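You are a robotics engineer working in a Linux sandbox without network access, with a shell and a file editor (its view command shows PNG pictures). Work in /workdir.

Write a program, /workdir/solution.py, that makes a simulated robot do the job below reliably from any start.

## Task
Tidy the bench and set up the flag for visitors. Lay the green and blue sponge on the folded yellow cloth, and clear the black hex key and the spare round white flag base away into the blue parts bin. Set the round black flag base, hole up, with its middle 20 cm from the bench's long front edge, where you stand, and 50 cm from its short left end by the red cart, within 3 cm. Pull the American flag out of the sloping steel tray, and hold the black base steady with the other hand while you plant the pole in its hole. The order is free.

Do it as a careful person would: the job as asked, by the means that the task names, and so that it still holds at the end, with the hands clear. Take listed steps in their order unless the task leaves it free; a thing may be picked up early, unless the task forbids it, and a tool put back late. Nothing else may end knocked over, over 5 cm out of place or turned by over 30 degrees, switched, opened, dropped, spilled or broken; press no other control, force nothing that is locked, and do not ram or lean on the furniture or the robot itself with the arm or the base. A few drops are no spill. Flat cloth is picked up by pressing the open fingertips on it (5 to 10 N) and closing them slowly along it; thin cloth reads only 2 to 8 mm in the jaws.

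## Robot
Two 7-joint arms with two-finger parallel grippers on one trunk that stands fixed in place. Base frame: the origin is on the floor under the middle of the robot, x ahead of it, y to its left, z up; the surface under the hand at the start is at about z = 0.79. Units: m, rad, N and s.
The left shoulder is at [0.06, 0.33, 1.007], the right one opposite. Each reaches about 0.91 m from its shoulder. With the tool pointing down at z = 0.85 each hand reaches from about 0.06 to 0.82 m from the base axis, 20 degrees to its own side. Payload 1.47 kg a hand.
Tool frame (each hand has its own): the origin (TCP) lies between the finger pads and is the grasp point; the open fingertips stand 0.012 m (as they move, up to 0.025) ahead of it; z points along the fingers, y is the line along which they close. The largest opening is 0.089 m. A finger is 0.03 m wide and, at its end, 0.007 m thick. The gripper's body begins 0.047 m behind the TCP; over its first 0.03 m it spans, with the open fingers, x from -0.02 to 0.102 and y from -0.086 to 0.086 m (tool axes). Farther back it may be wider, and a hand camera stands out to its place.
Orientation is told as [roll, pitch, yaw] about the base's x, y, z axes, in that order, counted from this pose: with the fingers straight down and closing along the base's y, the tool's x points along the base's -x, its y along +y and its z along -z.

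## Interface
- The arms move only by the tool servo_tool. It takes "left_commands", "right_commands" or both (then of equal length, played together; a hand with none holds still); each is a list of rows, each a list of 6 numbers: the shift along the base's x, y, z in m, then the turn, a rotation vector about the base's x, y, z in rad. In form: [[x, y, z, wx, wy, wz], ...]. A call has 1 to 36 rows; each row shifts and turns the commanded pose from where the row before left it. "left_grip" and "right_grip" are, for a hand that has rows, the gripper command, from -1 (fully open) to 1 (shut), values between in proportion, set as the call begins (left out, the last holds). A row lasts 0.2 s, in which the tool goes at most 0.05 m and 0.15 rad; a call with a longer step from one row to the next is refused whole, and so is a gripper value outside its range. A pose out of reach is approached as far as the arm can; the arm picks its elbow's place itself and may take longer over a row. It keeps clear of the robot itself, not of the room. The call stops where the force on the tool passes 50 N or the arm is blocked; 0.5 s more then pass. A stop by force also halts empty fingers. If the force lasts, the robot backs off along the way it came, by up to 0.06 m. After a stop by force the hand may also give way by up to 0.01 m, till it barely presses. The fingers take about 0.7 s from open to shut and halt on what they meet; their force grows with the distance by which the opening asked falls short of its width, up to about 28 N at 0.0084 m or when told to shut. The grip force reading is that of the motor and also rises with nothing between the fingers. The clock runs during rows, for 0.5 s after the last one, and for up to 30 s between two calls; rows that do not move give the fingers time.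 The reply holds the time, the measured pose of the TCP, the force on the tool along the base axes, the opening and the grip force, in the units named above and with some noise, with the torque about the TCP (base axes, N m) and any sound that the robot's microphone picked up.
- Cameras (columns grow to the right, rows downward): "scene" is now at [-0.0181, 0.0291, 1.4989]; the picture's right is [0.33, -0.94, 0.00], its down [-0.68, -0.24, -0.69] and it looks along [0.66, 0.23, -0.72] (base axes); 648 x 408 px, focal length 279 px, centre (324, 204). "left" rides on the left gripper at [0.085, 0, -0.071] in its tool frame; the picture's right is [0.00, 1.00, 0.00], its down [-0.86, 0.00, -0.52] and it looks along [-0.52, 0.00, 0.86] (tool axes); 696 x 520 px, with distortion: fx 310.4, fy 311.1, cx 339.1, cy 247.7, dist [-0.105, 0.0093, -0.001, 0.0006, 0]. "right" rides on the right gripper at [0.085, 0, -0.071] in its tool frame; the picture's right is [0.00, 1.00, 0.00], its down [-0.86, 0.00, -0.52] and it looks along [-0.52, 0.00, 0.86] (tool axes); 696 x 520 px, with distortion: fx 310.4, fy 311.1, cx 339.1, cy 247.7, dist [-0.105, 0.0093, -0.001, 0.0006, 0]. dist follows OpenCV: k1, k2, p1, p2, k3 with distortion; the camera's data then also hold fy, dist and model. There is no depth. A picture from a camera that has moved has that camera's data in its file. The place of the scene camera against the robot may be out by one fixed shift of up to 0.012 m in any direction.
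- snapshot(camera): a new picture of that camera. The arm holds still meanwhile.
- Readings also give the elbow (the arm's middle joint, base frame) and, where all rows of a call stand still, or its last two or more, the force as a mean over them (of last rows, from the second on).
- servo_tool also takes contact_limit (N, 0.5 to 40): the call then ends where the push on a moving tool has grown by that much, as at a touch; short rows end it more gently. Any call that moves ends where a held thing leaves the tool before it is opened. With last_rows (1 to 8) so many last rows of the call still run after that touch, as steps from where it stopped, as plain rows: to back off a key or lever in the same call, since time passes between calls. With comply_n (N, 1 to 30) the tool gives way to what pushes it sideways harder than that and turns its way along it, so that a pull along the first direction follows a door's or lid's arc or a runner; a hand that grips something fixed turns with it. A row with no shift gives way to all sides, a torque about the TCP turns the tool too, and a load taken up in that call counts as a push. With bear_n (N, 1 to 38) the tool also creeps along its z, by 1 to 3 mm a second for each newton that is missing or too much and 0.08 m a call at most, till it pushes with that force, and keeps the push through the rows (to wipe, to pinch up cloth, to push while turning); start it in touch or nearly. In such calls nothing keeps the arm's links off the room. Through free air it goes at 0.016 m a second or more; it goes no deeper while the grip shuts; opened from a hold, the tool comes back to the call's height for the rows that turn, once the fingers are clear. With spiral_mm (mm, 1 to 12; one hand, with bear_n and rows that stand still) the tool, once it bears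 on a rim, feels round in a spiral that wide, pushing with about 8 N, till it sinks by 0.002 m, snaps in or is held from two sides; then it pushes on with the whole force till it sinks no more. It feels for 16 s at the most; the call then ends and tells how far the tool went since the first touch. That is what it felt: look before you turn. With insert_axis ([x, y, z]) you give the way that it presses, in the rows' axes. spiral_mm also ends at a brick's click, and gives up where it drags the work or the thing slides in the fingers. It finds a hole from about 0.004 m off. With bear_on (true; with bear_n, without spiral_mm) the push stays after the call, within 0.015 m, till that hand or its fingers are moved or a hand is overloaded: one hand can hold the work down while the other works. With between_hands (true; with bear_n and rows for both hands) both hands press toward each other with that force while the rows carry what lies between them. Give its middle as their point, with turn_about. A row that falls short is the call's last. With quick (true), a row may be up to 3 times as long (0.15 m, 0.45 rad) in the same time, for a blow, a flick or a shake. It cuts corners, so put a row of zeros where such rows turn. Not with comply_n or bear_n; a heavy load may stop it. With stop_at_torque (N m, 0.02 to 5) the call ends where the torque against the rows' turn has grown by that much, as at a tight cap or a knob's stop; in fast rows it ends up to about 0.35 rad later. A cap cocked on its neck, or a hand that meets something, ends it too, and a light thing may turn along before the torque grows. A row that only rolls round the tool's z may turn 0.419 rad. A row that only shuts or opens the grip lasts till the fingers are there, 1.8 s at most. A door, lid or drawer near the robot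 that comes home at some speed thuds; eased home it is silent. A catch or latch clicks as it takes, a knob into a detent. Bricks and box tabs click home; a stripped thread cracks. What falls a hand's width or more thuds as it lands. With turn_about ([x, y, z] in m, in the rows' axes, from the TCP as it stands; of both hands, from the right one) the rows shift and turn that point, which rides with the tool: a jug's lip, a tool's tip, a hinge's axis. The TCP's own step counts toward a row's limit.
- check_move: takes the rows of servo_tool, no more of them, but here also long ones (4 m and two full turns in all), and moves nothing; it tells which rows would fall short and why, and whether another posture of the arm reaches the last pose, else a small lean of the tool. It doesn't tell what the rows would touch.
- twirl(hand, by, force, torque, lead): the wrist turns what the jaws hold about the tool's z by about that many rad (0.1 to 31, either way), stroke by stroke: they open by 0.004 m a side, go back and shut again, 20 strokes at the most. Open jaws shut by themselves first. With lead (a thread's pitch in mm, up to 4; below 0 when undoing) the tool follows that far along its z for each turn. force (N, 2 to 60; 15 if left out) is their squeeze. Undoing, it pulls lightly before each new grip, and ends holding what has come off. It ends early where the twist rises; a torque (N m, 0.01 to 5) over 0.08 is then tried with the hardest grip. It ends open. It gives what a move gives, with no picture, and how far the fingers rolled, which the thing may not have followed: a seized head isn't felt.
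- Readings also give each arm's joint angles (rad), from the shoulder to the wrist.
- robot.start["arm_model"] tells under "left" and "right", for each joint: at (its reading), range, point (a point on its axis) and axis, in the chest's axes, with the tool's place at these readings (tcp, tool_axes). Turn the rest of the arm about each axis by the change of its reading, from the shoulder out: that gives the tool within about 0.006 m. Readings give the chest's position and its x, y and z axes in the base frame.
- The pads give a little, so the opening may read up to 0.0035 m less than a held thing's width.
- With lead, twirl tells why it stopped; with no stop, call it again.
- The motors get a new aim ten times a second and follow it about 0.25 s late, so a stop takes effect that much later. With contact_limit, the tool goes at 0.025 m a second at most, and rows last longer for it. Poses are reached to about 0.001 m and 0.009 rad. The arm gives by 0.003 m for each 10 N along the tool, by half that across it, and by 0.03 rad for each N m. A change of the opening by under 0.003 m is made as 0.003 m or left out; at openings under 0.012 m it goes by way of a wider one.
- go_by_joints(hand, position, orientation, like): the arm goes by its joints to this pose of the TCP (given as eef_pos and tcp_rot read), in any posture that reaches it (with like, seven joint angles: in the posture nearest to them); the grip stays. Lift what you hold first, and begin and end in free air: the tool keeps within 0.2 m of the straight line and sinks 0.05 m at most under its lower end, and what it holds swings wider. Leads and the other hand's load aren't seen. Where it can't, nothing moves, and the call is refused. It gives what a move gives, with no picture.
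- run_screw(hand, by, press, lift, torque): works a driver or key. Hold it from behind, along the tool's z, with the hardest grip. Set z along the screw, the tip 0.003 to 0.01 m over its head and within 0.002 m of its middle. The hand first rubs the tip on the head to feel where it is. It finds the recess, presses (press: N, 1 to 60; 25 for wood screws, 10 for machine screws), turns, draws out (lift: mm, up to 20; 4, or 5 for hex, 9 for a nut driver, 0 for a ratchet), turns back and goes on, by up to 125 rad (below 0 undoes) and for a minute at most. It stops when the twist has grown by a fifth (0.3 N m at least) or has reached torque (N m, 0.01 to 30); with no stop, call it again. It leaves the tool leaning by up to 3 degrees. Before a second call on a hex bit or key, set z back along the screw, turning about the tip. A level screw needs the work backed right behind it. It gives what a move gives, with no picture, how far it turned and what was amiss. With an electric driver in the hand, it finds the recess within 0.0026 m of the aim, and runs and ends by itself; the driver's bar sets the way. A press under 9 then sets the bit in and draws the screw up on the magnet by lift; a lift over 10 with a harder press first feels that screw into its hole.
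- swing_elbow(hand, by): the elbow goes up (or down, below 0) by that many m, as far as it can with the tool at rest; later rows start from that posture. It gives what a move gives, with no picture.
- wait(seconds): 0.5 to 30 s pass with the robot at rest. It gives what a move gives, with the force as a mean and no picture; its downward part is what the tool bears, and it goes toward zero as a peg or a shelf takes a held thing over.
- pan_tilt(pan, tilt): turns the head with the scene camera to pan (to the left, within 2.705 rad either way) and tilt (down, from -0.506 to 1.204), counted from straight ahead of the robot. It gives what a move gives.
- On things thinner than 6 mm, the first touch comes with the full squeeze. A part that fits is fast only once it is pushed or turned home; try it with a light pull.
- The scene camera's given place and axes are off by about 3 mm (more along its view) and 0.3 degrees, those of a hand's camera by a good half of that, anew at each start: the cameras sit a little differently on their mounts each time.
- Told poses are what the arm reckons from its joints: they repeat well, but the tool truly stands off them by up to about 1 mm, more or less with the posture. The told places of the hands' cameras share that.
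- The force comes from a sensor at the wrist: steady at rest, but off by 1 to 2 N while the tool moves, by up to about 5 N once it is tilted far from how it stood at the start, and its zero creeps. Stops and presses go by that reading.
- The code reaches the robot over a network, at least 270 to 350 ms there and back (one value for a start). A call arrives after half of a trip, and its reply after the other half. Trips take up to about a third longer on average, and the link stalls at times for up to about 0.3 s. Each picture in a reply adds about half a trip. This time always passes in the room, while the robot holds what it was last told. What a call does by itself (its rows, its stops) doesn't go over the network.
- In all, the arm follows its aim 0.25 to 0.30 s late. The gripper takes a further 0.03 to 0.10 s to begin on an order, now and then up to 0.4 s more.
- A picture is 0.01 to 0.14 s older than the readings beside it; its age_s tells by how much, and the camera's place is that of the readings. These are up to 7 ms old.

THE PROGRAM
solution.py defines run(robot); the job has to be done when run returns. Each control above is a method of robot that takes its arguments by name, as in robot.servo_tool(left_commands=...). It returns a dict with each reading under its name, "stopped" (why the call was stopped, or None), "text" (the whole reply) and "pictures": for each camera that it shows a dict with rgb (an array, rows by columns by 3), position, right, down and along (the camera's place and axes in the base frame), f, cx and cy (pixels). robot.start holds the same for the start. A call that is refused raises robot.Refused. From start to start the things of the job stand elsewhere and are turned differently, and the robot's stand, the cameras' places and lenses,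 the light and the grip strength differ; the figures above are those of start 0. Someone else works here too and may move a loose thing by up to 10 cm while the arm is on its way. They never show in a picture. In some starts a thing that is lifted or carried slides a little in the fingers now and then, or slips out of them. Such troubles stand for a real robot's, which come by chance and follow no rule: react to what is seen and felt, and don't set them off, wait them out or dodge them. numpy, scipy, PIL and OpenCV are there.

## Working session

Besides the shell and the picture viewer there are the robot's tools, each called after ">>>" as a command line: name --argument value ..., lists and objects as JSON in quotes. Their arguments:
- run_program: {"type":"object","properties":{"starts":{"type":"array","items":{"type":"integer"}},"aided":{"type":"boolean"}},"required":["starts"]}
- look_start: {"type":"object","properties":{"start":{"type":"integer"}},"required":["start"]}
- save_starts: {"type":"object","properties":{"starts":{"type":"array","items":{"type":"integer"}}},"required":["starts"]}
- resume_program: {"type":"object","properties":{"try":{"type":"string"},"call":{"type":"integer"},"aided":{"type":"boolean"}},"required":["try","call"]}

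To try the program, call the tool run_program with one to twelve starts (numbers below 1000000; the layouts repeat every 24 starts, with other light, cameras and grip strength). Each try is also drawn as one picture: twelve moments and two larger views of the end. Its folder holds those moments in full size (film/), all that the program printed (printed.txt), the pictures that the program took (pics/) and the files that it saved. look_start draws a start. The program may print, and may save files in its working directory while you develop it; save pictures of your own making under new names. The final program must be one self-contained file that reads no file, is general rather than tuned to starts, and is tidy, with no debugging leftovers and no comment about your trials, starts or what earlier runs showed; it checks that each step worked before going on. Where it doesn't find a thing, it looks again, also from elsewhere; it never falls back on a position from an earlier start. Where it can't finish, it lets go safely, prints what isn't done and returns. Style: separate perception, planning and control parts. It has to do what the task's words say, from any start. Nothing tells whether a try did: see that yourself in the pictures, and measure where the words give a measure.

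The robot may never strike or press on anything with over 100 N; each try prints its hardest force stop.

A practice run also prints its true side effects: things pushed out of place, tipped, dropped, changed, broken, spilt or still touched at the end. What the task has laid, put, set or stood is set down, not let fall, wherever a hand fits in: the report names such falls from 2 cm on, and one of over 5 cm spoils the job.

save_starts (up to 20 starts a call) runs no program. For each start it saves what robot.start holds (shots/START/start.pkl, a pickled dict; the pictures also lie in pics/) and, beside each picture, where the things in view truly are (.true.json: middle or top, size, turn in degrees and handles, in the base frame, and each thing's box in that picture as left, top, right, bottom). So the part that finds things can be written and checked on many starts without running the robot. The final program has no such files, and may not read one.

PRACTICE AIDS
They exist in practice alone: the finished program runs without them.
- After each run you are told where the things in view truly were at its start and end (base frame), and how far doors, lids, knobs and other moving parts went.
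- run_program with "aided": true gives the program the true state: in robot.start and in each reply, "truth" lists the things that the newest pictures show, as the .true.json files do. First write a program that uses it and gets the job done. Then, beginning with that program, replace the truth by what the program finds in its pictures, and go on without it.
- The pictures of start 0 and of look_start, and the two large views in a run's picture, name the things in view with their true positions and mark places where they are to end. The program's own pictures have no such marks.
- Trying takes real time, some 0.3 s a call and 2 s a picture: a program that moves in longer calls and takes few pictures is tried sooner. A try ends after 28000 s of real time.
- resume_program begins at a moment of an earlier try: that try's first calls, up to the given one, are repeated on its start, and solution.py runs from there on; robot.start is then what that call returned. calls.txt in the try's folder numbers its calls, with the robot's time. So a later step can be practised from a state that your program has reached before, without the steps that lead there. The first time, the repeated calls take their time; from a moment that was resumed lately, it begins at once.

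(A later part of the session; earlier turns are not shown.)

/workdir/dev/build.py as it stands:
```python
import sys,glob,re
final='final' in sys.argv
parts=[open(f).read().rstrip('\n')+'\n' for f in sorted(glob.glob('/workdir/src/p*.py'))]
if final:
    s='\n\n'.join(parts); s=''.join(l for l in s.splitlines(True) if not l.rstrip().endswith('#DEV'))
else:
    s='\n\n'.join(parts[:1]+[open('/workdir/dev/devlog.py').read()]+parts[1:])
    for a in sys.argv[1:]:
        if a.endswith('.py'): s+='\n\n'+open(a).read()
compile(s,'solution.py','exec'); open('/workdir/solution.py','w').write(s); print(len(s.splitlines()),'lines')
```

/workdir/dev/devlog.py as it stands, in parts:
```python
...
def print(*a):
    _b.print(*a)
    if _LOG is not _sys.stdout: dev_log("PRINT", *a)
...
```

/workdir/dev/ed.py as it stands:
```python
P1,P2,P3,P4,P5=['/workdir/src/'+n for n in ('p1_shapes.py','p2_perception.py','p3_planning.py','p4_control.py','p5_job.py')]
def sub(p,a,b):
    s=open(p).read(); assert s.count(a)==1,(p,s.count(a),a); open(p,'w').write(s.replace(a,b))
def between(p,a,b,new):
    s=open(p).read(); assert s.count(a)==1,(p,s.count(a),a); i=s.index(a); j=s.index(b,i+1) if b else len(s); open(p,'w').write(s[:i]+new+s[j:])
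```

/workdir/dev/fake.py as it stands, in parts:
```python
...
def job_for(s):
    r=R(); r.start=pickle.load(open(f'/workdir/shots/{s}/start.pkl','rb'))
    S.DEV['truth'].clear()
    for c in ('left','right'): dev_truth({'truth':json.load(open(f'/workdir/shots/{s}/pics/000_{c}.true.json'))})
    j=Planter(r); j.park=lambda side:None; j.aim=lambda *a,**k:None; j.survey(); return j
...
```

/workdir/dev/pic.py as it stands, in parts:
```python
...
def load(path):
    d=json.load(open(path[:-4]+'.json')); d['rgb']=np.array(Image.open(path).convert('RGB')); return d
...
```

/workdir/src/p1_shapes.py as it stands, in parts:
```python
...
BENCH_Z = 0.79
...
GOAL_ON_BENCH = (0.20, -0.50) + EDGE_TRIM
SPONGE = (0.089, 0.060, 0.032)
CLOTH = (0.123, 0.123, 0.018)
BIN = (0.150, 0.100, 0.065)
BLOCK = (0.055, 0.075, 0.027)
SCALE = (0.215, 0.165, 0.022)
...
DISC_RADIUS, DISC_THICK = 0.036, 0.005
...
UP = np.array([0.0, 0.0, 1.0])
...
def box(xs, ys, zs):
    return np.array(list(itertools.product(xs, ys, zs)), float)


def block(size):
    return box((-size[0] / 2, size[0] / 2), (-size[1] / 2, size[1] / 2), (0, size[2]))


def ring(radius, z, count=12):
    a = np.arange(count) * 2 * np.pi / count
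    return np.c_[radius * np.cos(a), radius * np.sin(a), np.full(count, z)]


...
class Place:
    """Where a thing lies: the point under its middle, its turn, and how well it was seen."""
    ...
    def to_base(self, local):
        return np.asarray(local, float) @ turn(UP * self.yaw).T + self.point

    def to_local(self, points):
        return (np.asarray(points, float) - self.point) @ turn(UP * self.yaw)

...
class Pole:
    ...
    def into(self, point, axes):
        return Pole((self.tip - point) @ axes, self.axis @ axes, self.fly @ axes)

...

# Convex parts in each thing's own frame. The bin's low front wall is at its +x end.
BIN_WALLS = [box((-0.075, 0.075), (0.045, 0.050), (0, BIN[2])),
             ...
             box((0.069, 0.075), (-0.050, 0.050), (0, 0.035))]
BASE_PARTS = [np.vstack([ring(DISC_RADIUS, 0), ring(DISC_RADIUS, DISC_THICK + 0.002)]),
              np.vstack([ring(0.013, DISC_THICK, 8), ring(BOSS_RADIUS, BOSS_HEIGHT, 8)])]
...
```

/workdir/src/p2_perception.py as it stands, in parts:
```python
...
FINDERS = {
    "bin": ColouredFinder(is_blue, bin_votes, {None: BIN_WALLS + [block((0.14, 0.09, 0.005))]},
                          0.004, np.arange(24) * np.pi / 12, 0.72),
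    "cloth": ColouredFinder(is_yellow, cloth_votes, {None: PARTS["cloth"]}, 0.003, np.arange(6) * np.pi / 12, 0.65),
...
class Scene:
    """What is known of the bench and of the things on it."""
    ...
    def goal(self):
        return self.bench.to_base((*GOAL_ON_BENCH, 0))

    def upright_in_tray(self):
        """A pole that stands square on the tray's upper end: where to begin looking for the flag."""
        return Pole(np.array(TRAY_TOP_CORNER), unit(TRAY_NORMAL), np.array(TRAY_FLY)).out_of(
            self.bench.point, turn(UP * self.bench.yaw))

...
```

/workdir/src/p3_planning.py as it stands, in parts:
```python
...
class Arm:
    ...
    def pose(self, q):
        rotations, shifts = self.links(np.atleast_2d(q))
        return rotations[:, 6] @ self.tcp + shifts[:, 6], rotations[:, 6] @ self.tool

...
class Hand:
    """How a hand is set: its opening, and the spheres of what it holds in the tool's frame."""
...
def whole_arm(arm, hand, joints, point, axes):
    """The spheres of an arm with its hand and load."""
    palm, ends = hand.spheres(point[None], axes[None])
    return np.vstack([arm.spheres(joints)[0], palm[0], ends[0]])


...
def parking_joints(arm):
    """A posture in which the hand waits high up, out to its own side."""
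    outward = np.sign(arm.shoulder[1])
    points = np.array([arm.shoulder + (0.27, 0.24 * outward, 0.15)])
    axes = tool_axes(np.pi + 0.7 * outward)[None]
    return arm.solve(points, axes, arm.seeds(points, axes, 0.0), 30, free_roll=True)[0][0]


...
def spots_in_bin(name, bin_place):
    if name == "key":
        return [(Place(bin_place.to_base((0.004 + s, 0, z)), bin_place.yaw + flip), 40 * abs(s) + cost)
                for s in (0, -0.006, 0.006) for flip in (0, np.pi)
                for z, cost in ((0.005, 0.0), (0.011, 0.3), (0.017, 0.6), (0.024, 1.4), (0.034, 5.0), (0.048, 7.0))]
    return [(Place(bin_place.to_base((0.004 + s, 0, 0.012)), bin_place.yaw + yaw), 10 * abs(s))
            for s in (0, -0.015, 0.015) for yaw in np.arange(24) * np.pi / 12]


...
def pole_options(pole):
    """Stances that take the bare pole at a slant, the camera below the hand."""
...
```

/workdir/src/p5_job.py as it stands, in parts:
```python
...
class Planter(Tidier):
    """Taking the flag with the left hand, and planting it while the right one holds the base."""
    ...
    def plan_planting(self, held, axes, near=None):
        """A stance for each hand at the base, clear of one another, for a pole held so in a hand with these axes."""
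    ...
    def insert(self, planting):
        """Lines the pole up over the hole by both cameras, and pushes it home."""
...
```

```bash
cd /workdir; cat dev/devlog.py | head -150; ls dev; python3 - <<'E'
import json
print(json.dumps(json.load(open('/workdir/shots/15/pics/000_scene.true.json')),indent=0)[:2500].replace('\n',' '))
E
```

```text
import time as _time, pickle as _pickle
np.set_printoptions(precision=4, suppress=True, linewidth=220)
DEV = {"n": 0, "truth": {}, "t0": _time.process_time(), "pics": 0, "bench_y": None}
import builtins as _b, os as _os, sys as _sys
_LOG = _sys.stdout if _os.environ.get("DEVOUT") or _os.getcwd() == "/workdir" and __name__ == "solution" else open("log.txt", "w", buffering=1)
def dev_log(*a):
    _b.print(f"[{DEV['n']:3d}]", *a, file=_LOG)
def print(*a):
    _b.print(*a)
    if _LOG is not _sys.stdout: dev_log("PRINT", *a)
def dev_truth(reply):
    tr = reply.get("truth") if hasattr(reply, "get") else None
    if not tr: return
    things = tr["things"] if isinstance(tr, dict) and "things" in tr else tr
    if isinstance(things, dict): things = [t for v in things.values() for t in (v["things"] if isinstance(v, dict) else v)]
    for t in things:
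        if not isinstance(t, dict): continue
        n = {'folded cleaning cloth': 'cloth', 'parts bin': 'bin', 'hex key': 'key', 'pin block': 'block', 'small american flag': 'flag', "black stand's hole": 'hole'}.get(t["name"], t["name"])
        if n == 'flag desk stand': DEV["truth"].setdefault('_stands', []).append(t); DEV["truth"]['_stands'] = DEV["truth"]['_stands'][-2:]
        DEV["truth"][n] = t
def dev_call(body, control, args, reply):
    DEV["n"] += 1
    dev_truth(reply)
    if control == "snapshot":
        cam = args["camera"]
        _pickle.dump({"readings": {k: v for k, v in body.readings.items() if k not in ("pictures", "text")}, "truth": reply.get("truth"), "holds": {s: h and dict(h.__dict__, place=getattr(h, 'place', None) and h.place.__dict__) for s, h in body.holds.items()}}, open(f"state_{DEV['n']:03d}.pkl", "wb"))
        dev_log("   snap", cam); return
    side = args.get("hand") or ("left" if "left_commands" in args else "right")
    extra = {k: (round(v, 2) if isinstance(v, float) else v) for k, v in args.items() if k not in ("hand", "position", "orientation", "like", "left_commands", "right_commands")}
    sound = [l for l in reply["text"].split("\n") if "sound" in l.lower() or "heard" in l.lower() or "spiral" in l.lower() or "felt" in l.lower()]
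    dev_log("  ", control[:5], side[0], extra or "", "p", body.reading(side, "eef_pos"), "w", body.width(side), "gf", body.reading(side, "grip_force"), "F", body.reading(side, "ft_force"), "t", reply["time"], "cpu", round(_time.process_time() - DEV["t0"]), ("STOP " + str(reply["stopped"])) if reply["stopped"] else "", sound or "")
def dev_seen(job, name, place):
    if not DEV["truth"]: dev_truth(job.start)
    if place is None: return dev_log("seen", name, None)
    T = DEV["truth"]; t = T.get(name); e = ""
    if name in ("white", "black") and T.get('_stands'):
        t = min(T['_stands'], key=lambda t: np.linalg.norm(np.array(t["centre"][:2]) - place.point[:2]))
    if t and "centre" in t:
        c = np.array(t["centre"][:2])
        if name == "key" and "yaw" in t: c = c + .0155 * heading(np.radians(t['yaw'] - 90))[:2] - .001 * heading(np.radians(t['yaw']))[:2]
        e = f"err {np.round((place.point[:2] - c) * 1e3, 1)} tyaw {t.get('yaw')} tilt {t.get('tilt')}"
    dev_log("seen", name, place.point, f"yaw {np.degrees(place.yaw):.0f} q {place.quality:.2f}", place.form, e)
def dev_bench(job):
    dev_log("bench", job.scene.bench.point, round(np.degrees(job.scene.bench.yaw), 2), "goal", job.scene.goal())
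def dev_plan(name, side, st, relay=False):
    z = st.axes[:, 2]
    dev_log("PLAN", name, side, "relay" if relay else "", "cost", round(float(st.cost), 2), st.point, "z", np.round(z, 2), "x", np.round(st.axes[:, 0], 2), "back", st.back, "q", np.round(st.joints, 2))
def dev_resume(robot, cls, start_no):
    """A job object for a resumed try: the arm model and the scene come from the saved start."""
    class Fake:
        Refused = robot.Refused
        start = _pickle.load(open(f"/workdir/shots/{start_no}/start.pkl", "rb"))
    job = cls(Fake()); pictures = [Fake.start["pictures"][s] for s in SIDES]
    job.scene = Scene(job.bench_from(dict(zip(SIDES, pictures))))
    job.notice(FINDERS, [job.view(s, p) for s, p in zip(SIDES, pictures)])
    job.body.robot = robot; job.body.call("wait", seconds=0.5)
    return job
def dev_pole(what, pole):
    t = DEV["truth"].get("flag")
    dev_log("pole", what, pole.tip, pole.axis, "centre", pole.at(0.139), "truth", t and (t["centre"], t.get("tilt")), DEV["truth"].get("hole", {}).get("top"))
def dev_trace(trouble):
    import traceback
    if not isinstance(trouble, Mishap): print("CRASH", traceback.format_exc())
base.py
build.py
cam.py
devlog.py
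ed.py
exp1.py
exp10.py
exp11.py
exp12.py
exp13.py
exp14.py
exp15.py
exp16.py
exp17.py
exp2.py
exp3.py
exp4.py
exp5.py
exp6.py
exp7.py
exp8.py
exp9.py
exp_args.json
fake.py
fallen.py
kin.py
lg.sh
mc.py
mc2.py
mont.py
overlay.py
pic.py
queue.json
reg.py
reg2.py
reg2all.sh
regall.sh
replay.py
show.py
sum.py
t_all.py
t_base.py
t_base2.py
t_bench.py
t_cast.py
t_cast2.py
t_fallen.py
t_fallen2.py
t_flag.py
t_gap.py
t_hover.py
t_near.py
t_near2.py
t_plant.py
t_pole.py
t_q.py
t_stripes.py
t_survey.py
test_plan.py
test_start.py
{ "time_s": 0.0, "things": [ { "name": "sponge", "centre": [ 0.409, -0.018, 0.806 ], "corners": [ [ 0.462, -0.028, 0.819 ], [ 0.438, 0.027, 0.793 ], [ 0.356, -0.008, 0.793 ], [ 0.38, -0.063, 0.807 ] ], "top_z": 0.822, "box": [ 363, 261, 393, 296 ] }, { "name": "folded cleaning cloth", "centre": [ 0.339, 0.265, 0.8 ], "size": [ 0.136, 0.136, 0.02 ], "yaw": 139.0, "tilt": 0, "foot_top_z": [ 0.789, 0.811 ], "box": [ 253, 252, 310, 305 ] }, { "name": "flag desk stand", "centre": [ 0.539, -0.195, 0.806 ], "size": [ 0.072, 0.072, 0.032 ], "yaw": 180.0, "tilt": 0, "foot_top_z": [ 0.79, 0.822 ], "box": [ 426, 250, 450, 267 ] }, { "name": "demo bench", "top": [ 0.59, -0.26, 0.79 ], "size": [ 1.36, 0.74 ], "yaw": -90.0 }, { "name": "small american flag", "centre": [ 0.678, 0.182, 1.081 ], "size": [ 0.008, 0.008, 0.278 ], "yaw": 124.0, "tilt": 15, "foot_top_z": [ 0.945, 1.217 ], "box": [ 334, 130, 346, 174 ] }, { "name": "black stand's hole", "top": [ 0.539, -0.195, 0.797 ], "size": [ 0.006, 0.006 ], "yaw": 180.0 }, { "name": "flag desk stand", "centre": [ 0.549, 0.211, 0.806 ], "size": [ 0.072, 0.072, 0.032 ], "yaw": 176.0, "tilt": 0, "foot_top_z": [ 0.79, 0.822 ], "box": [ 308, 222, 328, 238 ] }, { "name": "parts bin", "centre": [ 0.421, -0.2, 0.822 ], "size": [ 0.1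, 0.15, 0.065 ], "yaw": 0.0, "tilt": 0, "foot_top_z": [ 0.79, 0.855 ], "handles": [ [ 0.421, -0.272, 0.822 ] ], "box": [ 414, 261, 479, 315 ] }, { "name": "hex key", "centre": [ 0.25, 0.104, 0.792 ], "size": [ 0.095, 0.036, 0.005 ], "yaw": -20.0, "tilt": 0, "foot_top_z": [ 0.79, 0.795 ], "handles": [ [ 0.236, 0.093, 0.792 ] ], "box": [ 316, 303, 337, 340 ] }, { "name": "flag cloth", "centre": [ 0.697, 0.241, 1.105 ], "corners": [ [ 0.779, 0.246, 1.088 ], [ 0.707, 0.28, 1.024 ], [ 0.654, 0.247, 1.077 ], [ 0.675, 0.189, 1.092 ] ], "top_z": 1.189, "own_corners": [ [ 0.675, 0.189, 1.092 ], [ 0.707, 0.28, 1.024 ], [ 0.779, 0.246, 1.088 ], [ 0.676, 0.214, 1.189 ] ], "lies_open": 0.35, "box": [ 311, 128, 336, 147 ] } ] }
```

```bash
cd /workdir; cat > dev/layouts.py <<'E'
import json,glob,numpy as np,os
def truth(s):
    T={}; stands=[]
    for c in ('scene','left','right'):
        for t in json.load(open(f'/workdir/shots/{s}/pics/000_{c}.true.json'))['things']:
            if t['name']=='flag desk stand':
                if not any(np.allclose(t['centre'],u['centre']) for u in stands): stands.append(t)
            else: T[t['name']]=t
    T['stands']=stands; return T
def layout(L):
    out={}
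    for s in sorted(int(x) for x in os.listdir('/workdir/shots') if int(x)%24==L):
        T=truth(s)
        if 'demo bench' not in T: continue
        b=T['demo bench']; yaw=np.radians(b['yaw']+90); c,sn=np.cos(yaw),np.sin(yaw); R=np.array([[c,-sn],[sn,c]])
        corner=np.array(b['top'][:2])+R@(-0.38,0.69)
        out.setdefault('bench',[]).append((*corner,np.degrees(yaw)))
        loc=lambda p:(np.array(p[:2])-corner)@R
        for n,k in (('sponge','sponge'),('cloth','folded cleaning cloth'),('bin','parts bin'),('key','hex key'),('flag','small american flag'),('block','pin block')):
            if k in T:
                t=T[k]; y=t.get('yaw')
                if n=='sponge': d=np.array(t['corners'][1])-np.array(t['corners'][2]); y=np.degrees(np.arctan2(d[1],d[0]))
                out.setdefault(n,[]).append((*loc(t['centre']),y-np.degrees(yaw)))
        h=T.get("black stand's hole")
        for t in T['stands']:
            n='black' if h and np.allclose(h['top'][:2],t['centre'][:2],atol=0.004) else 'white' if h or len(T['stands'])==1 else None
            if n: out.setdefault(n,[]).append((*loc(t['centre']),0))
    return out
if __name__=='__main__':
    for L in range(24):
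        o=layout(L)
        print(L,' '.join(f"{n[:2]}({v[0][0]:.2f},{v[0][1]:.2f},{v[0][2]:.0f})" for n,v in sorted(o.items())), 'benchspread',np.ptp(o['bench'],axis=0).round(3))
E
python3 dev/layouts.py
```

```text
0 be(0.31,0.53,0) bi(0.05,-0.43,-3) bl(0.36,-0.52,0) cl(0.17,-0.23,-106) fl(0.47,-0.25,124) ke(0.31,-0.40,82) sp(0.40,-0.36,63) wh(0.34,-0.20,0) benchspread [0. 0. 0.]
1 be(0.31,0.43,0) bi(0.07,-0.57,100) bl(0.33,-0.55,0) cl(0.13,-0.14,21) fl(0.47,-0.25,124) ke(0.19,-0.34,34) sp(0.45,-0.40,24) wh(0.35,-0.14,0) benchspread [0. 0. 0.]
2 be(0.21,0.73,0) bi(0.09,-0.33,107) bl(0.30,-0.59,0) cl(0.19,-0.12,-44) fl(0.47,-0.25,124) ke(0.33,-0.29,49) sp(0.54,-0.43,20) wh(0.33,-0.14,0) benchspread [0. 0. 0.]
3 be(0.31,0.43,0) bi(0.07,-0.56,-100) bl(0.35,-0.56,0) cl(0.07,-0.12,99) fl(0.47,-0.25,124) ke(0.14,-0.30,1) sp(0.42,-0.35,37) wh(0.32,-0.23,0) benchspread [0. 0. 0.]
4 be(0.36,0.68,0) bi(0.07,-0.37,91) bl(0.31,-0.56,0) cl(0.08,-0.21,15) fl(0.47,-0.25,124) ke(0.27,-0.28,97) sp(0.40,-0.43,11) wh(0.30,-0.15,0) benchspread [0. 0. 0.]
5 be(0.26,0.68,0) bi(0.08,-0.44,159) bl(0.35,-0.50,0) cl(0.06,-0.11,-135) fl(0.47,-0.25,124) ke(0.21,-0.17,-124) sp(0.54,-0.49,8) wh(0.32,-0.20,0) benchspread [0. 0. 0.]
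6 be(0.31,0.53,0) bi(0.06,-0.37,143) bl(0.33,-0.48,0) cl(0.15,-0.11,-150) fl(0.47,-0.25,124) ke(0.20,-0.29,-91) sp(0.30,-0.36,70) wh(0.35,-0.21,0) benchspread [0. 0. 0.]
7 be(0.31,0.53,0) bi(0.06,-0.51,11) bl(0.38,-0.56,0) cl(0.09,-0.07,130) fl(0.47,-0.25,124) ke(0.09,-0.23,95) sp(0.21,-0.53,84) wh(0.37,-0.15,0) benchspread [0. 0. 0.]
8 be(0.31,0.43,0) bi(0.07,-0.52,8) bl(0.33,-0.59,0) cl(0.07,-0.18,37) fl(0.47,-0.25,124) ke(0.41,-0.29,162) sp(0.46,-0.55,70) wh(0.33,-0.16,0) benchspread [0. 0. 0.]
9 be(0.26,0.48,0) bi(0.09,-0.65,-63) bl(0.35,-0.56,0) cl(0.27,-0.08,-147) fl(0.47,-0.25,124) ke(0.11,-0.24,73) sp(0.52,-0.45,49) wh(0.32,-0.23,0) benchspread [0. 0. 0.]
10 be(0.41,0.43,0) bi(0.09,-0.48,-4) bl(0.34,-0.59,0) cl(0.11,-0.07,-28) fl(0.47,-0.25,124) ke(0.23,-0.35,-90) sp(0.40,-0.30,45) wh(0.37,-0.15,0) benchspread [0. 0. 0.]
11 be(0.26,0.48,0) bi(0.06,-0.57,37) bl(0.30,-0.40,0) cl(0.14,-0.14,58) fl(0.47,-0.25,124) ke(0.40,-0.45,-61) sp(0.31,-0.64,14) wh(0.35,-0.15,0) benchspread [0. 0. 0.]
12 be(0.21,0.73,0) bi(0.04,-0.42,-178) bl(0.35,-0.52,0) cl(0.07,-0.23,136) fl(0.47,-0.25,124) ke(0.34,-0.32,143) sp(0.17,-0.40,44) wh(0.33,-0.19,0) benchspread [0. 0. 0.]
13 be(0.21,0.53,0) bi(0.06,-0.33,-7) bl(0.32,-0.62,0) cl(0.09,-0.10,-154) fl(0.47,-0.25,124) ke(0.17,-0.36,-102) sp(0.43,-0.48,75) wh(0.35,-0.23,0) benchspread [0. 0. 0.]
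14 be(0.16,0.58,0) bi(0.07,-0.57,-16) bl(0.33,-0.53,0) cl(0.06,-0.16,146) fl(0.47,-0.25,124) ke(0.36,-0.38,177) sp(0.44,-0.48,86) wh(0.30,-0.21,0) benchspread [0. 0. 0.]
15 be(0.21,0.43,0) bi(0.21,-0.63,0) bl(0.33,-0.62,0) cl(0.13,-0.16,139) fl(0.47,-0.25,124) ke(0.04,-0.33,-20) sp(0.20,-0.45,23) wh(0.34,-0.22,0) benchspread [0. 0. 0.]
16 be(0.26,0.48,0) bi(0.06,-0.49,-149) bl(0.31,-0.47,0) cl(0.13,-0.10,-144) fl(0.47,-0.25,124) ke(0.19,-0.26,80) sp(0.52,-0.45,70) wh(0.28,-0.16,0) benchspread [0. 0. 0.]
17 be(0.31,0.33,0) bi(0.15,-0.65,-108) bl(0.34,-0.60,0) cl(0.14,-0.32,-77) fl(0.47,-0.25,124) ke(0.33,-0.38,154) sp(0.48,-0.51,3) wh(0.29,-0.15,0) benchspread [0. 0. 0.]
18 be(0.26,0.58,0) bi(0.09,-0.51,169) bl(0.30,-0.47,0) cl(0.16,-0.12,167) fl(0.47,-0.25,124) ke(0.14,-0.35,-104) sp(0.35,-0.33,85) wh(0.34,-0.18,0) benchspread [0. 0. 0.]
19 be(0.31,0.43,0) bi(0.06,-0.38,-94) bl(0.31,-0.49,0) cl(0.08,-0.15,-8) fl(0.47,-0.25,124) ke(0.21,-0.30,151) sp(0.47,-0.45,15) wh(0.29,-0.16,0) benchspread [0. 0. 0.]
20 be(0.36,0.38,0) bi(0.07,-0.60,-104) bl(0.35,-0.54,0) cl(0.07,-0.22,110) fl(0.47,-0.25,124) ke(0.10,-0.44,85) sp(0.23,-0.19,79) wh(0.35,-0.19,0) benchspread [0. 0. 0.]
21 be(0.36,0.38,0) bi(0.08,-0.57,20) bl(0.35,-0.64,0) cl(0.08,-0.11,-83) fl(0.47,-0.25,124) ke(0.20,-0.35,8) sp(0.38,-0.52,63) wh(0.34,-0.20,0) benchspread [0. 0. 0.]
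22 be(0.41,0.53,0) bi(0.05,-0.50,-84) bl(0.33,-0.56,0) cl(0.06,-0.11,100) fl(0.47,-0.25,124) ke(0.23,-0.38,46) sp(0.40,-0.42,45) wh(0.29,-0.18,0) benchspread [0. 0. 0.]
23 be(0.31,0.33,0) bi(0.07,-0.48,-167) bl(0.32,-0.57,0) cl(0.09,-0.18,159) fl(0.47,-0.25,124) ke(0.36,-0.34,41) sp(0.47,-0.48,20) wh(0.35,-0.22,0) benchspread [0. 0. 0.]
```

```bash
cd /workdir; python3 - <<'E'
import sys; sys.path.insert(0,'dev')
from ed import *
between(P1,"# Convex parts in each thing's own frame.","BASE_PARTS =",'''# Convex parts in each thing's own frame. The bin's front wall, at its +x end, is low; but a picture
# may not tell the ends apart, so the hands keep clear of a full wall at either.
BIN_WALLS = [box((-0.075, 0.075), (0.045, 0.050), (0, BIN[2])),
             box((-0.075, 0.075), (-0.050, -0.045), (0, BIN[2])),
             box((-0.075, -0.061), (-0.050, 0.050), (0, BIN[2])),
             box((0.061, 0.075), (-0.050, 0.050), (0, BIN[2]))]
BIN_AS_SEEN = BIN_WALLS[:3] + [box((0.069, 0.075), (-0.050, 0.050), (0, 0.035)), block((0.14, 0.09, 0.005))]
''')
sub(P2,"{None: BIN_WALLS + [block((0.14, 0.09, 0.005))]},\n                          0.004, np.arange(24) * np.pi / 12, 0.72),","{None: BIN_AS_SEEN}, 0.004, np.arange(24) * np.pi / 12, 0.72),")
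sub(P3,"bin_place.to_base((0.004 + s, 0, z))","bin_place.to_base((s, 0, z))")
sub(P3,"bin_place.to_base((0.004 + s, 0, 0.012))","bin_place.to_base((s, 0, 0.012))")
E
python3 dev/build.py
cat > dev/fuzz.py <<'E'
# random layouts, planning only
import sys,pickle,time
sys.path.insert(0,'/workdir'); sys.path.insert(0,'/workdir/dev'); import solution as S; from solution import *
from layouts import layout
START=pickle.load(open('/workdir/shots/0/start.pkl','rb'))
class R:
    class Refused(Exception): pass
    start=START
_J=None
def make(lay):
    global _J
    if _J is None: _J=Planter(R())
    j=copy.copy(_J); j.body=copy.copy(_J.body); j.failed=[]
    bench=Place(np.r_[lay['bench'][:2],BENCH_Z],0.0); j.scene=Scene(bench)
    for n in ('bin','cloth','sponge','key','white','black'):
        x,y,a=lay[n]; j.scene.places[n]=Place(bench.to_base((x,y,0)),np.radians(a),form={'sponge':SPONGE,'key':lay.get('hand',1)}.get(n))
    for n,p in (('block',BLOCK_AT),('scale',SCALE_AT)): j.scene.places[n]=Place(bench.to_base((*p[:2],0)),p[2])
    j.park=lambda side:None
    j.body.spheres=lambda side:whole_arm(j.body.arms[side],Hand(0.05),q:=parking_joints(j.body.arms[side]),*(x[0] for x in j.body.arms[side].pose(q)))
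    return j
BLOCK_AT,SCALE_AT=None,None
def real(L):
    o={k:list(v[0]) for k,v in layout(L).items()}; o['bin'][2]-=90; o['key'][2]+=0; return o
E
python3 - <<'E'
import sys; sys.path.insert(0,'/workdir/dev'); sys.path.insert(0,'/workdir')
import os; os.chdir('/workdir')
from fake import *
import io,contextlib
S.dev_log=lambda *a:None
for s in (0,1,2,3,4,5,12,15,17,23):
    j=job_for(s); b=j.scene.bench
    print(s,{n:(b.to_local(p.point)[:2].round(3).tolist(),round(np.degrees(p.yaw)),p.form if n=='key' else '') for n,p in j.scene.places.items() if n in('block','scale','key','bin')})
E
```

```text
2794 lines
0 {'bin': ([0.052, -0.43], 267, ''), 'block': ([0.321, -0.755], -6, ''), 'scale': ([0.513, -0.736], 0, ''), 'key': ([0.325, -0.41], 83, 1)}
1 {'bin': ([0.067, -0.576], 10, ''), 'block': ([0.315, -0.74], -9, ''), 'scale': ([0.514, -0.725], -1, ''), 'key': ([0.193, -0.357], 34, 1)}
2 {'bin': ([0.088, -0.331], 18, ''), 'block': ([0.317, -0.74], 1, ''), 'scale': ([0.519, -0.726], 1, ''), 'key': ([0.335, -0.304], 49, 1)}
3 {'bin': ([0.069, -0.572], 170, ''), 'block': ([0.321, -0.73], -3, ''), 'scale': ([0.509, -0.713], 0, ''), 'key': ([0.133, -0.317], 1, 1)}
4 {'bin': ([0.078, -0.376], 2, ''), 'block': ([0.316, -0.746], -1, '')}
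5 {'bin': ([0.077, -0.446], 69, ''), 'block': ([0.348, -0.701], 1, ''), 'key': ([0.196, -0.164], 236, 1)}
12 {'bin': ([0.037, -0.42], 93, ''), 'block': ([0.317, -0.766], -2, ''), 'scale': ([0.509, -0.745], 1, ''), 'key': ([0.346, -0.316], 144, 1)}
15 {'bin': ([0.215, -0.635], 270, ''), 'block': ([0.318, -0.763], -11, ''), 'scale': ([0.513, -0.739], 0, ''), 'key': ([0.032, -0.345], 339, 1)}
17 {'bin': ([0.159, -0.663], 162, ''), 'block': ([0.318, -0.771], -9, ''), 'scale': ([0.518, -0.752], 0, '')}
23 {'bin': ([0.076, -0.482], 104, ''), 'block': ([0.347, -0.704], -3, ''), 'scale': ([0.545, -0.679], 0, ''), 'key': ([0.366, -0.362], 42, 1)}
```

```bash
cd /workdir; cat >> dev/fuzz.py <<'E'
S.dev_log=lambda *a:None
def rect(x,y,a,l,w):
    return cv2.boxPoints(((x*1e3,y*1e3),(l*1e3,w*1e3),float(a))).astype(np.float32)
def shape(n,v,m=0.0):
    x,y,a=v
    if n in('white','black','goal'): return (ring(DISC_RADIUS+m,0,16)[:,:2]*1e3+(x*1e3,y*1e3)).astype(np.float32)
    l,w={'bin':BIN,'cloth':(0.136,0.136),'sponge':SPONGE,'key':(0.095,0.06),'block':BLOCK,'scale':SCALE,'tray':(0.34,0.42)}[n][:2]
    return rect(x,y,a,l+2*m,w+2*m)
RANGES={'bin':((0.04,0.23),(-0.68,-0.31)),'cloth':((0.06,0.28),(-0.33,-0.06)),'black':((0.29,0.39),(-0.65,-0.40)),'white':((0.28,0.38),(-0.24,-0.13)),
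        'sponge':((0.15,0.55),(-0.65,-0.18)),'key':((0.04,0.42),(-0.47,-0.15))}
def sample(seed):
    r=np.random.default_rng(seed)
    lay={'bench':(r.uniform(0.16,0.41),r.uniform(0.33,0.73)),'hand':1,'block':(r.uniform(0.315,0.35),r.uniform(-0.77,-0.70),r.uniform(-10,3)),'scale':(0.515,-0.73,0)}
    fixed={'tray':(0.61,-0.075,0),'block':lay['block'],'scale':lay['scale']}
    for n,(xs,ys) in RANGES.items():
        while True:
            v=(r.uniform(*xs),r.uniform(*ys),r.uniform(-180,180))
            others=dict(fixed,**({'goal':(*GOAL_ON_BENCH,0)} if n in('bin','cloth') else {}))
            if all(cv2.intersectConvexConvex(shape(n,v,0.008),shape(k,u))[0]<=0 for k,u in others.items()): break
        fixed[n]=lay[n]=v
    return lay
def make(lay):
    global _J
    if _J is None: _J=Planter(R())
    j=copy.copy(_J); j.body=copy.copy(_J.body); j.failed=[]
    bench=Place(np.r_[lay['bench'][:2],BENCH_Z],0.0); j.scene=Scene(bench)
    lay={'block':(0.32,-0.745,-3),'scale':(0.515,-0.73,0),**lay}
    for n in ('bin','cloth','sponge','key','white','black','block','scale'):
        x,y,a=lay[n]; j.scene.places[n]=Place(bench.to_base((x,y,0)),np.radians(a),form={'sponge':SPONGE,'key':1}.get(n))
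    j.park=lambda side:None
    j.body.spheres=lambda side:whole_arm(j.body.arms[side],Hand(0.05),q:=parking_joints(j.body.arms[side]),*(x[0] for x in j.body.arms[side].pose(q)))
    return j
def tidy(j):
    P=j.scene.places
    P['sponge']=replace(P['sponge'],point=P['cloth'].point+UP*CLOTH[2])
    for n in('key','white'): P[n]=replace(P[n],point=P['bin'].point+UP*0.005,yaw=P['bin'].yaw)
    P['black']=Place(j.scene.goal())
def nominal(j):
    pole=j.scene.upright_in_tray(); pole=replace(pole,tip=j.scene.bench.to_base((0.47,-0.285,0.157)))
    o=pole_options(pole); o=min(o,key=lambda o:o.cost); return pole.into(o.point,o.axes),o.axes
E
cat > dev/f_plant.py <<'E'
import sys; sys.path.insert(0,'/workdir/dev')
from fuzz import *
def one(name,lay):
    j=make(lay); tidy(j); held,axes=nominal(j); t=time.time()
    try:
        s,p=j.plan_planting(held,axes); b=np.degrees(np.arctan2(p.axes[1,2],p.axes[0,2]))
        res=f"steady {np.degrees(s.target):.0f} c {s.cost:.2f} plant {b:.0f} c {p.cost:.2f}"
    except Mishap: res='FAIL'
    print(name,'bench',np.round(lay['bench'][:2],2),'bin',np.round(lay['bin'],2),'cloth',np.round(lay['cloth'][:2],2),res,f'{time.time()-t:.1f}s',flush=True)
if sys.argv[1]=='real':
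    for L in range(24): one(L,real(L))
else:
    for s in range(int(sys.argv[1]),int(sys.argv[2])): one(s,sample(s))
E
(python3 dev/f_plant.py real > /tmp/fp_real.txt 2>&1 &) ; python3 dev/f_plant.py 0 60 > /tmp/fp_a.txt 2>&1; cat /tmp/fp_real.txt /tmp/fp_a.txt
```

```text
Traceback (most recent call last):
  File "/workdir/dev/f_plant.py", line 13, in <module>
    for s in range(int(sys.argv[1]),int(sys.argv[2])): one(s,sample(s))
                                                       ~~~^^^^^^^^^^^^^
  File "/workdir/dev/f_plant.py", line 9, in one
    print(name,'bench',np.round(lay['bench'][:2],2),'bin',np.round(lay['bin'],2),'cloth',np.round(lay['cloth'][:2],2),res,f'{time.time()-t:.1f}s',flush=True)
    ~~~~~^^^^^^^^^^^^^^^^^^^^^^^^^^^^^^^^^^^^^^^^^^^^^^^^^^^^^^^^^^^^^^^^^^^^^^^^^^^^^^^^^^^^^^^^^^^^^^^^^^^^^^^^^^^^^^^^^^^^^^^^^^^^^^^^^^^^^^^^^^^^^^^^^^^^
TypeError: print() got an unexpected keyword argument 'flush'
```

```bash
cd /workdir; sed -i 's/^S.dev_log=lambda \*a:None/S.dev_log=lambda *a:None\nfrom builtins import print/' dev/fuzz.py; (python3 dev/f_plant.py real > /tmp/fp_real.txt 2>&1 &) ; python3 dev/f_plant.py 0 60 > /tmp/fp_a.txt 2>&1; cat /tmp/fp_real.txt /tmp/fp_a.txt
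```

```text
0 bench [0.31 0.53] bin [  0.05  -0.43 -93.  ] cloth [ 0.17 -0.23] steady 120 c 0.18 plant 0 c 0.87 4.4s
1 bench [0.31 0.43] bin [ 0.07 -0.57 10.  ] cloth [ 0.13 -0.14] steady 120 c 0.35 plant -30 c 2.25 2.9s
2 bench [0.21 0.73] bin [ 0.09 -0.33 17.  ] cloth [ 0.19 -0.12] steady 60 c 0.48 plant -60 c 0.95 1.9s
3 bench [0.31 0.43] bin [   0.07   -0.56 -190.  ] cloth [ 0.07 -0.12] steady 120 c 0.44 plant -20 c 2.17 1.6s
4 bench [0.36 0.68] bin [ 0.07 -0.37  1.  ] cloth [ 0.08 -0.21] steady 70 c 0.22 plant -50 c 0.88 2.6s
5 bench [0.26 0.68] bin [ 0.08 -0.44 69.  ] cloth [ 0.06 -0.11] steady 130 c 0.19 plant 10 c 0.91 2.2s
6 bench [0.31 0.53] bin [ 0.06 -0.37 53.  ] cloth [ 0.15 -0.11] steady 120 c 0.18 plant 0 c 0.87 5.2s
7 bench [0.31 0.53] bin [  0.06  -0.51 -79.  ] cloth [ 0.09 -0.07] steady 100 c 0.20 plant -20 c 0.95 3.6s
8 bench [0.31 0.43] bin [  0.07  -0.52 -82.  ] cloth [ 0.07 -0.18] steady 100 c 0.18 plant -30 c 1.55 2.4s
9 bench [0.26 0.48] bin [   0.09   -0.65 -153.  ] cloth [ 0.27 -0.08] steady 120 c 0.18 plant -20 c 1.98 3.3s
10 bench [0.41 0.43] bin [  0.09  -0.48 -94.  ] cloth [ 0.11 -0.07] steady 120 c 0.18 plant -10 c 3.35 1.4s
11 bench [0.26 0.48] bin [  0.06  -0.57 -53.  ] cloth [ 0.14 -0.14] steady 100 c 0.19 plant -20 c 1.28 2.8s
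12 bench [0.21 0.73] bin [   0.04   -0.42 -268.  ] cloth [ 0.07 -0.23] steady 60 c 0.48 plant -60 c 0.95 1.8s
13 bench [0.21 0.53] bin [  0.06  -0.33 -97.  ] cloth [ 0.09 -0.1 ] steady 20 c 0.24 plant -100 c 0.88 3.6s
14 bench [0.16 0.58] bin [   0.07   -0.57 -106.  ] cloth [ 0.06 -0.16] FAIL 3.0s
15 bench [0.21 0.43] bin [  0.21  -0.63 -90.  ] cloth [ 0.13 -0.16] FAIL 0.0s
16 bench [0.26 0.48] bin [   0.06   -0.49 -239.  ] cloth [ 0.13 -0.1 ] steady 100 c 0.40 plant -30 c 1.65 2.2s
17 bench [0.31 0.33] bin [   0.15   -0.65 -198.  ] cloth [ 0.14 -0.32] steady 120 c 1.81 plant -30 c 4.53 1.2s
18 bench [0.26 0.58] bin [ 0.09 -0.51 79.  ] cloth [ 0.16 -0.12] steady 130 c 0.18 plant 10 c 2.92 2.5s
19 bench [0.31 0.43] bin [   0.06   -0.38 -184.  ] cloth [ 0.08 -0.15] steady 50 c 0.22 plant -70 c 0.90 3.7s
20 bench [0.36 0.38] bin [   0.07   -0.6  -194.  ] cloth [ 0.07 -0.22] steady 130 c 0.17 plant -10 c 2.73 1.6s
21 bench [0.36 0.38] bin [  0.08  -0.57 -70.  ] cloth [ 0.08 -0.11] steady 110 c 0.34 plant -20 c 2.81 4.4s
22 bench [0.41 0.53] bin [   0.05   -0.5  -174.  ] cloth [ 0.06 -0.11] steady 110 c 0.20 plant -10 c 2.50 1.3s
23 bench [0.31 0.33] bin [   0.07   -0.48 -257.  ] cloth [ 0.09 -0.18] steady 90 c 2.29 plant -60 c 2.95 2.2s
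0 bench [0.32 0.44] bin [  0.14  -0.33 113.71] cloth [ 0.06 -0.1 ] steady 50 c 0.23 plant -70 c 0.90 4.0s
1 bench [0.29 0.71] bin [  0.12  -0.37 -32.69] cloth [ 0.13 -0.21] steady 130 c 0.78 plant 10 c 0.95 2.3s
2 bench [0.23 0.45] bin [ 0.09 -0.44 22.42] cloth [ 0.09 -0.21] steady 60 c 0.27 plant -60 c 2.30 4.1s
3 bench [0.18 0.42] bin [  0.18  -0.64 -39.16] cloth [ 0.17 -0.21] FAIL 1.3s
4 bench [0.4  0.53] bin [   0.11   -0.38 -117.17] cloth [ 0.25 -0.18] steady 110 c 0.20 plant -10 c 0.91 2.7s
5 bench [0.36 0.65] bin [ 0.05 -0.31 54.85] cloth [ 0.26 -0.1 ] steady 120 c 0.20 plant 0 c 0.89 2.8s
6 bench [0.29 0.47] bin [   0.17   -0.63 -161.38] cloth [ 0.25 -0.33] FAIL 0.0s
7 bench [0.32 0.69] bin [  0.21  -0.68 115.64] cloth [ 0.24 -0.2 ] steady 120 c 2.18 plant 0 c 0.92 0.5s
8 bench [0.24 0.72] bin [  0.06  -0.5  -93.11] cloth [ 0.12 -0.28] steady 140 c 0.19 plant 20 c 1.13 1.9s
9 bench [0.38 0.44] bin [  0.21  -0.36 150.57] cloth [ 0.07 -0.21] steady 50 c 0.26 plant -70 c 0.91 3.3s
10 bench [0.4  0.41] bin [  0.07  -0.43 123.03] cloth [ 0.15 -0.07] steady 60 c 0.24 plant -70 c 1.26 3.6s
11 bench [0.19 0.53] bin [   0.22   -0.65 -133.28] cloth [ 0.27 -0.16] steady 20 c 1.19 plant -100 c 0.89 0.5s
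12 bench [0.22 0.71] bin [   0.08   -0.43 -138.57] cloth [ 0.26 -0.1 ] steady 140 c 0.19 plant 40 c 1.68 2.2s
13 bench [0.38 0.67] bin [  0.21  -0.32 -76.93] cloth [ 0.09 -0.11] steady 70 c 0.21 plant -50 c 0.87 2.1s
14 bench [0.37 0.47] bin [ 0.05 -0.44 84.98] cloth [ 0.15 -0.19] steady 100 c 0.20 plant -20 c 0.89 2.8s
15 bench [0.33 0.66] bin [  0.07  -0.41 -55.67] cloth [ 0.16 -0.07] steady 120 c 0.20 plant 0 c 0.92 2.9s
16 bench [0.3 0.5] bin [  0.04  -0.36 127.46] cloth [ 0.07 -0.11] steady 110 c 0.19 plant -10 c 0.87 3.4s
17 bench [0.37 0.39] bin [  0.18  -0.67 -88.55] cloth [ 0.19 -0.31] steady 30 c 2.30 plant -90 c 0.88 0.8s
18 bench [0.26 0.62] bin [  0.13  -0.63 -67.11] cloth [ 0.22 -0.09] steady 140 c 0.18 plant 0 c 1.61 0.9s
19 bench [0.27 0.7 ] bin [ 0.18 -0.39 13.93] cloth [ 0.13 -0.08] steady 130 c 0.20 plant 10 c 1.04 1.9s
20 bench [0.23 0.51] bin [  0.05  -0.64 175.06] cloth [ 0.21 -0.21] steady 100 c 0.20 plant -20 c 0.93 2.6s
21 bench [0.36 0.57] bin [   0.17   -0.31 -104.59] cloth [ 0.25 -0.14] steady 130 c 0.19 plant 10 c 0.87 2.2s
22 bench [0.25 0.41] bin [  0.23  -0.36 121.31] cloth [ 0.07 -0.18] steady 50 c 0.27 plant -70 c 0.91 3.7s
23 bench [0.33 0.59] bin [  0.11  -0.66 -16.32] cloth [ 0.13 -0.22] steady 130 c 0.19 plant 10 c 0.88 1.9s
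24 bench [0.24 0.49] bin [   0.15   -0.36 -148.89] cloth [ 0.22 -0.11] steady 100 c 0.20 plant -20 c 0.94 3.2s
25 bench [0.2  0.33] bin [  0.08  -0.31 103.3 ] cloth [ 0.26 -0.23] steady 70 c 0.23 plant -70 c 2.56 4.1s
26 bench [0.28 0.42] bin [ 0.15 -0.61  2.36] cloth [ 0.14 -0.07] FAIL 0.0s
27 bench [0.33 0.46] bin [   0.19   -0.68 -108.38] cloth [ 0.12 -0.08] steady 50 c 2.23 plant -70 c 0.90 2.0s
28 bench [0.37 0.68] bin [  0.1   -0.36 162.32] cloth [ 0.18 -0.12] steady 80 c 0.22 plant -40 c 0.89 3.7s
29 bench [0.17 0.53] bin [  0.04  -0.53 -43.12] cloth [ 0.07 -0.27] steady 80 c 1.63 plant -70 c 2.14 2.5s
30 bench [0.22 0.5 ] bin [  0.16  -0.35 -39.23] cloth [ 0.17 -0.12] steady 100 c 0.21 plant -20 c 0.97 3.0s
31 bench [0.39 0.36] bin [   0.05   -0.66 -116.45] cloth [ 0.28 -0.25] steady 70 c 0.21 plant -60 c 1.32 3.1s
32 bench [0.2  0.56] bin [ 0.22 -0.32 61.67] cloth [ 0.15 -0.18] steady 30 c 0.24 plant -90 c 0.90 2.9s
33 bench [0.27 0.56] bin [ 0.11 -0.4  15.5 ] cloth [ 0.1  -0.19] steady 120 c 0.19 plant 0 c 0.93 3.9s
34 bench [0.16 0.68] bin [  0.19  -0.35 143.9 ] cloth [ 0.17 -0.07] steady 70 c 0.43 plant -70 c 2.78 2.5s
35 bench [0.24 0.51] bin [  0.04  -0.51 147.  ] cloth [ 0.24 -0.09] steady 90 c 0.20 plant -30 c 1.28 3.0s
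36 bench [0.21 0.49] bin [  0.09  -0.63 -61.7 ] cloth [ 0.15 -0.15] steady 90 c 0.46 plant -30 c 0.92 3.0s
37 bench [0.34 0.59] bin [   0.13   -0.32 -156.8 ] cloth [ 0.28 -0.12] steady 110 c 0.20 plant -10 c 0.90 2.5s
38 bench [0.28 0.43] bin [ 0.05 -0.37 -1.23] cloth [ 0.16 -0.2 ] steady 50 c 0.28 plant -70 c 0.89 3.2s
39 bench [0.29 0.55] bin [  0.12  -0.39 109.64] cloth [ 0.23 -0.19] steady 110 c 0.19 plant -10 c 0.90 2.7s
40 bench [0.34 0.61] bin [   0.15   -0.41 -139.59] cloth [ 0.08 -0.16] steady 130 c 0.19 plant 20 c 1.22 1.9s
41 bench [0.4  0.64] bin [ 0.1  -0.45 83.69] cloth [ 0.25 -0.24] steady 110 c 0.22 plant 10 c 2.78 0.9s
42 bench [0.35 0.51] bin [  0.06  -0.51 -46.51] cloth [ 0.26 -0.16] steady 110 c 0.38 plant -10 c 2.14 1.4s
43 bench [0.32 0.35] bin [  0.08  -0.4  -85.07] cloth [ 0.15 -0.21] steady 50 c 0.32 plant -70 c 0.94 2.7s
44 bench [0.19 0.43] bin [  0.12  -0.33 153.63] cloth [ 0.26 -0.19] steady 60 c 0.50 plant -70 c 1.43 3.8s
45 bench [0.3  0.54] bin [ 0.19 -0.39 34.11] cloth [ 0.15 -0.15] steady 110 c 0.19 plant -10 c 0.89 3.7s
46 bench [0.39 0.36] bin [ 0.06 -0.45 99.21] cloth [ 0.17 -0.13] steady 80 c 0.22 plant -60 c 1.67 2.4s
47 bench [0.35 0.63] bin [  0.1   -0.61 128.79] cloth [ 0.17 -0.28] steady 120 c 0.44 plant 0 c 0.89 0.9s
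48 bench [0.26 0.57] bin [  0.06  -0.5  -44.36] cloth [ 0.1  -0.24] steady 100 c 0.20 plant -20 c 1.86 2.5s
49 bench [0.25 0.57] bin [  0.04  -0.39 178.47] cloth [ 0.2  -0.23] steady 110 c 0.19 plant -10 c 0.92 4.6s
50 bench [0.36 0.66] bin [ 0.16 -0.66 20.01] cloth [ 0.15 -0.26] steady 20 c 2.92 plant -100 c 0.84 0.4s
51 bench [0.4  0.45] bin [ 0.08 -0.38 83.76] cloth [ 0.15 -0.2 ] steady 50 c 0.24 plant -70 c 0.91 3.9s
52 bench [0.31 0.56] bin [  0.09  -0.33 142.56] cloth [ 0.28 -0.31] steady 120 c 0.19 plant 0 c 0.88 3.7s
53 bench [0.16 0.62] bin [ 0.17 -0.38 68.96] cloth [ 0.28 -0.12] steady 30 c 1.12 plant -120 c 1.92 3.3s
54 bench [0.22 0.54] bin [   0.13   -0.43 -133.71] cloth [ 0.26 -0.08] steady 100 c 0.20 plant -20 c 3.03 3.8s
55 bench [0.37 0.68] bin [  0.05  -0.5  -58.18] cloth [ 0.19 -0.32] steady 100 c 0.32 plant -30 c 1.55 1.0s
56 bench [0.34 0.34] bin [   0.15   -0.36 -157.15] cloth [ 0.25 -0.06] steady 40 c 0.23 plant -80 c 0.91 3.2s
57 bench [0.33 0.52] bin [ 0.07 -0.52 81.48] cloth [ 0.12 -0.24] steady 90 c 0.30 plant -50 c 1.60 2.3s
58 bench [0.24 0.68] bin [   0.07   -0.57 -130.15] cloth [ 0.18 -0.08] steady 140 c 0.25 plant 40 c 2.80 1.3s
59 bench [0.31 0.66] bin [  0.07  -0.68 170.15] cloth [ 0.08 -0.08] steady 130 c 0.19 plant 10 c 0.91 1.4s
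```

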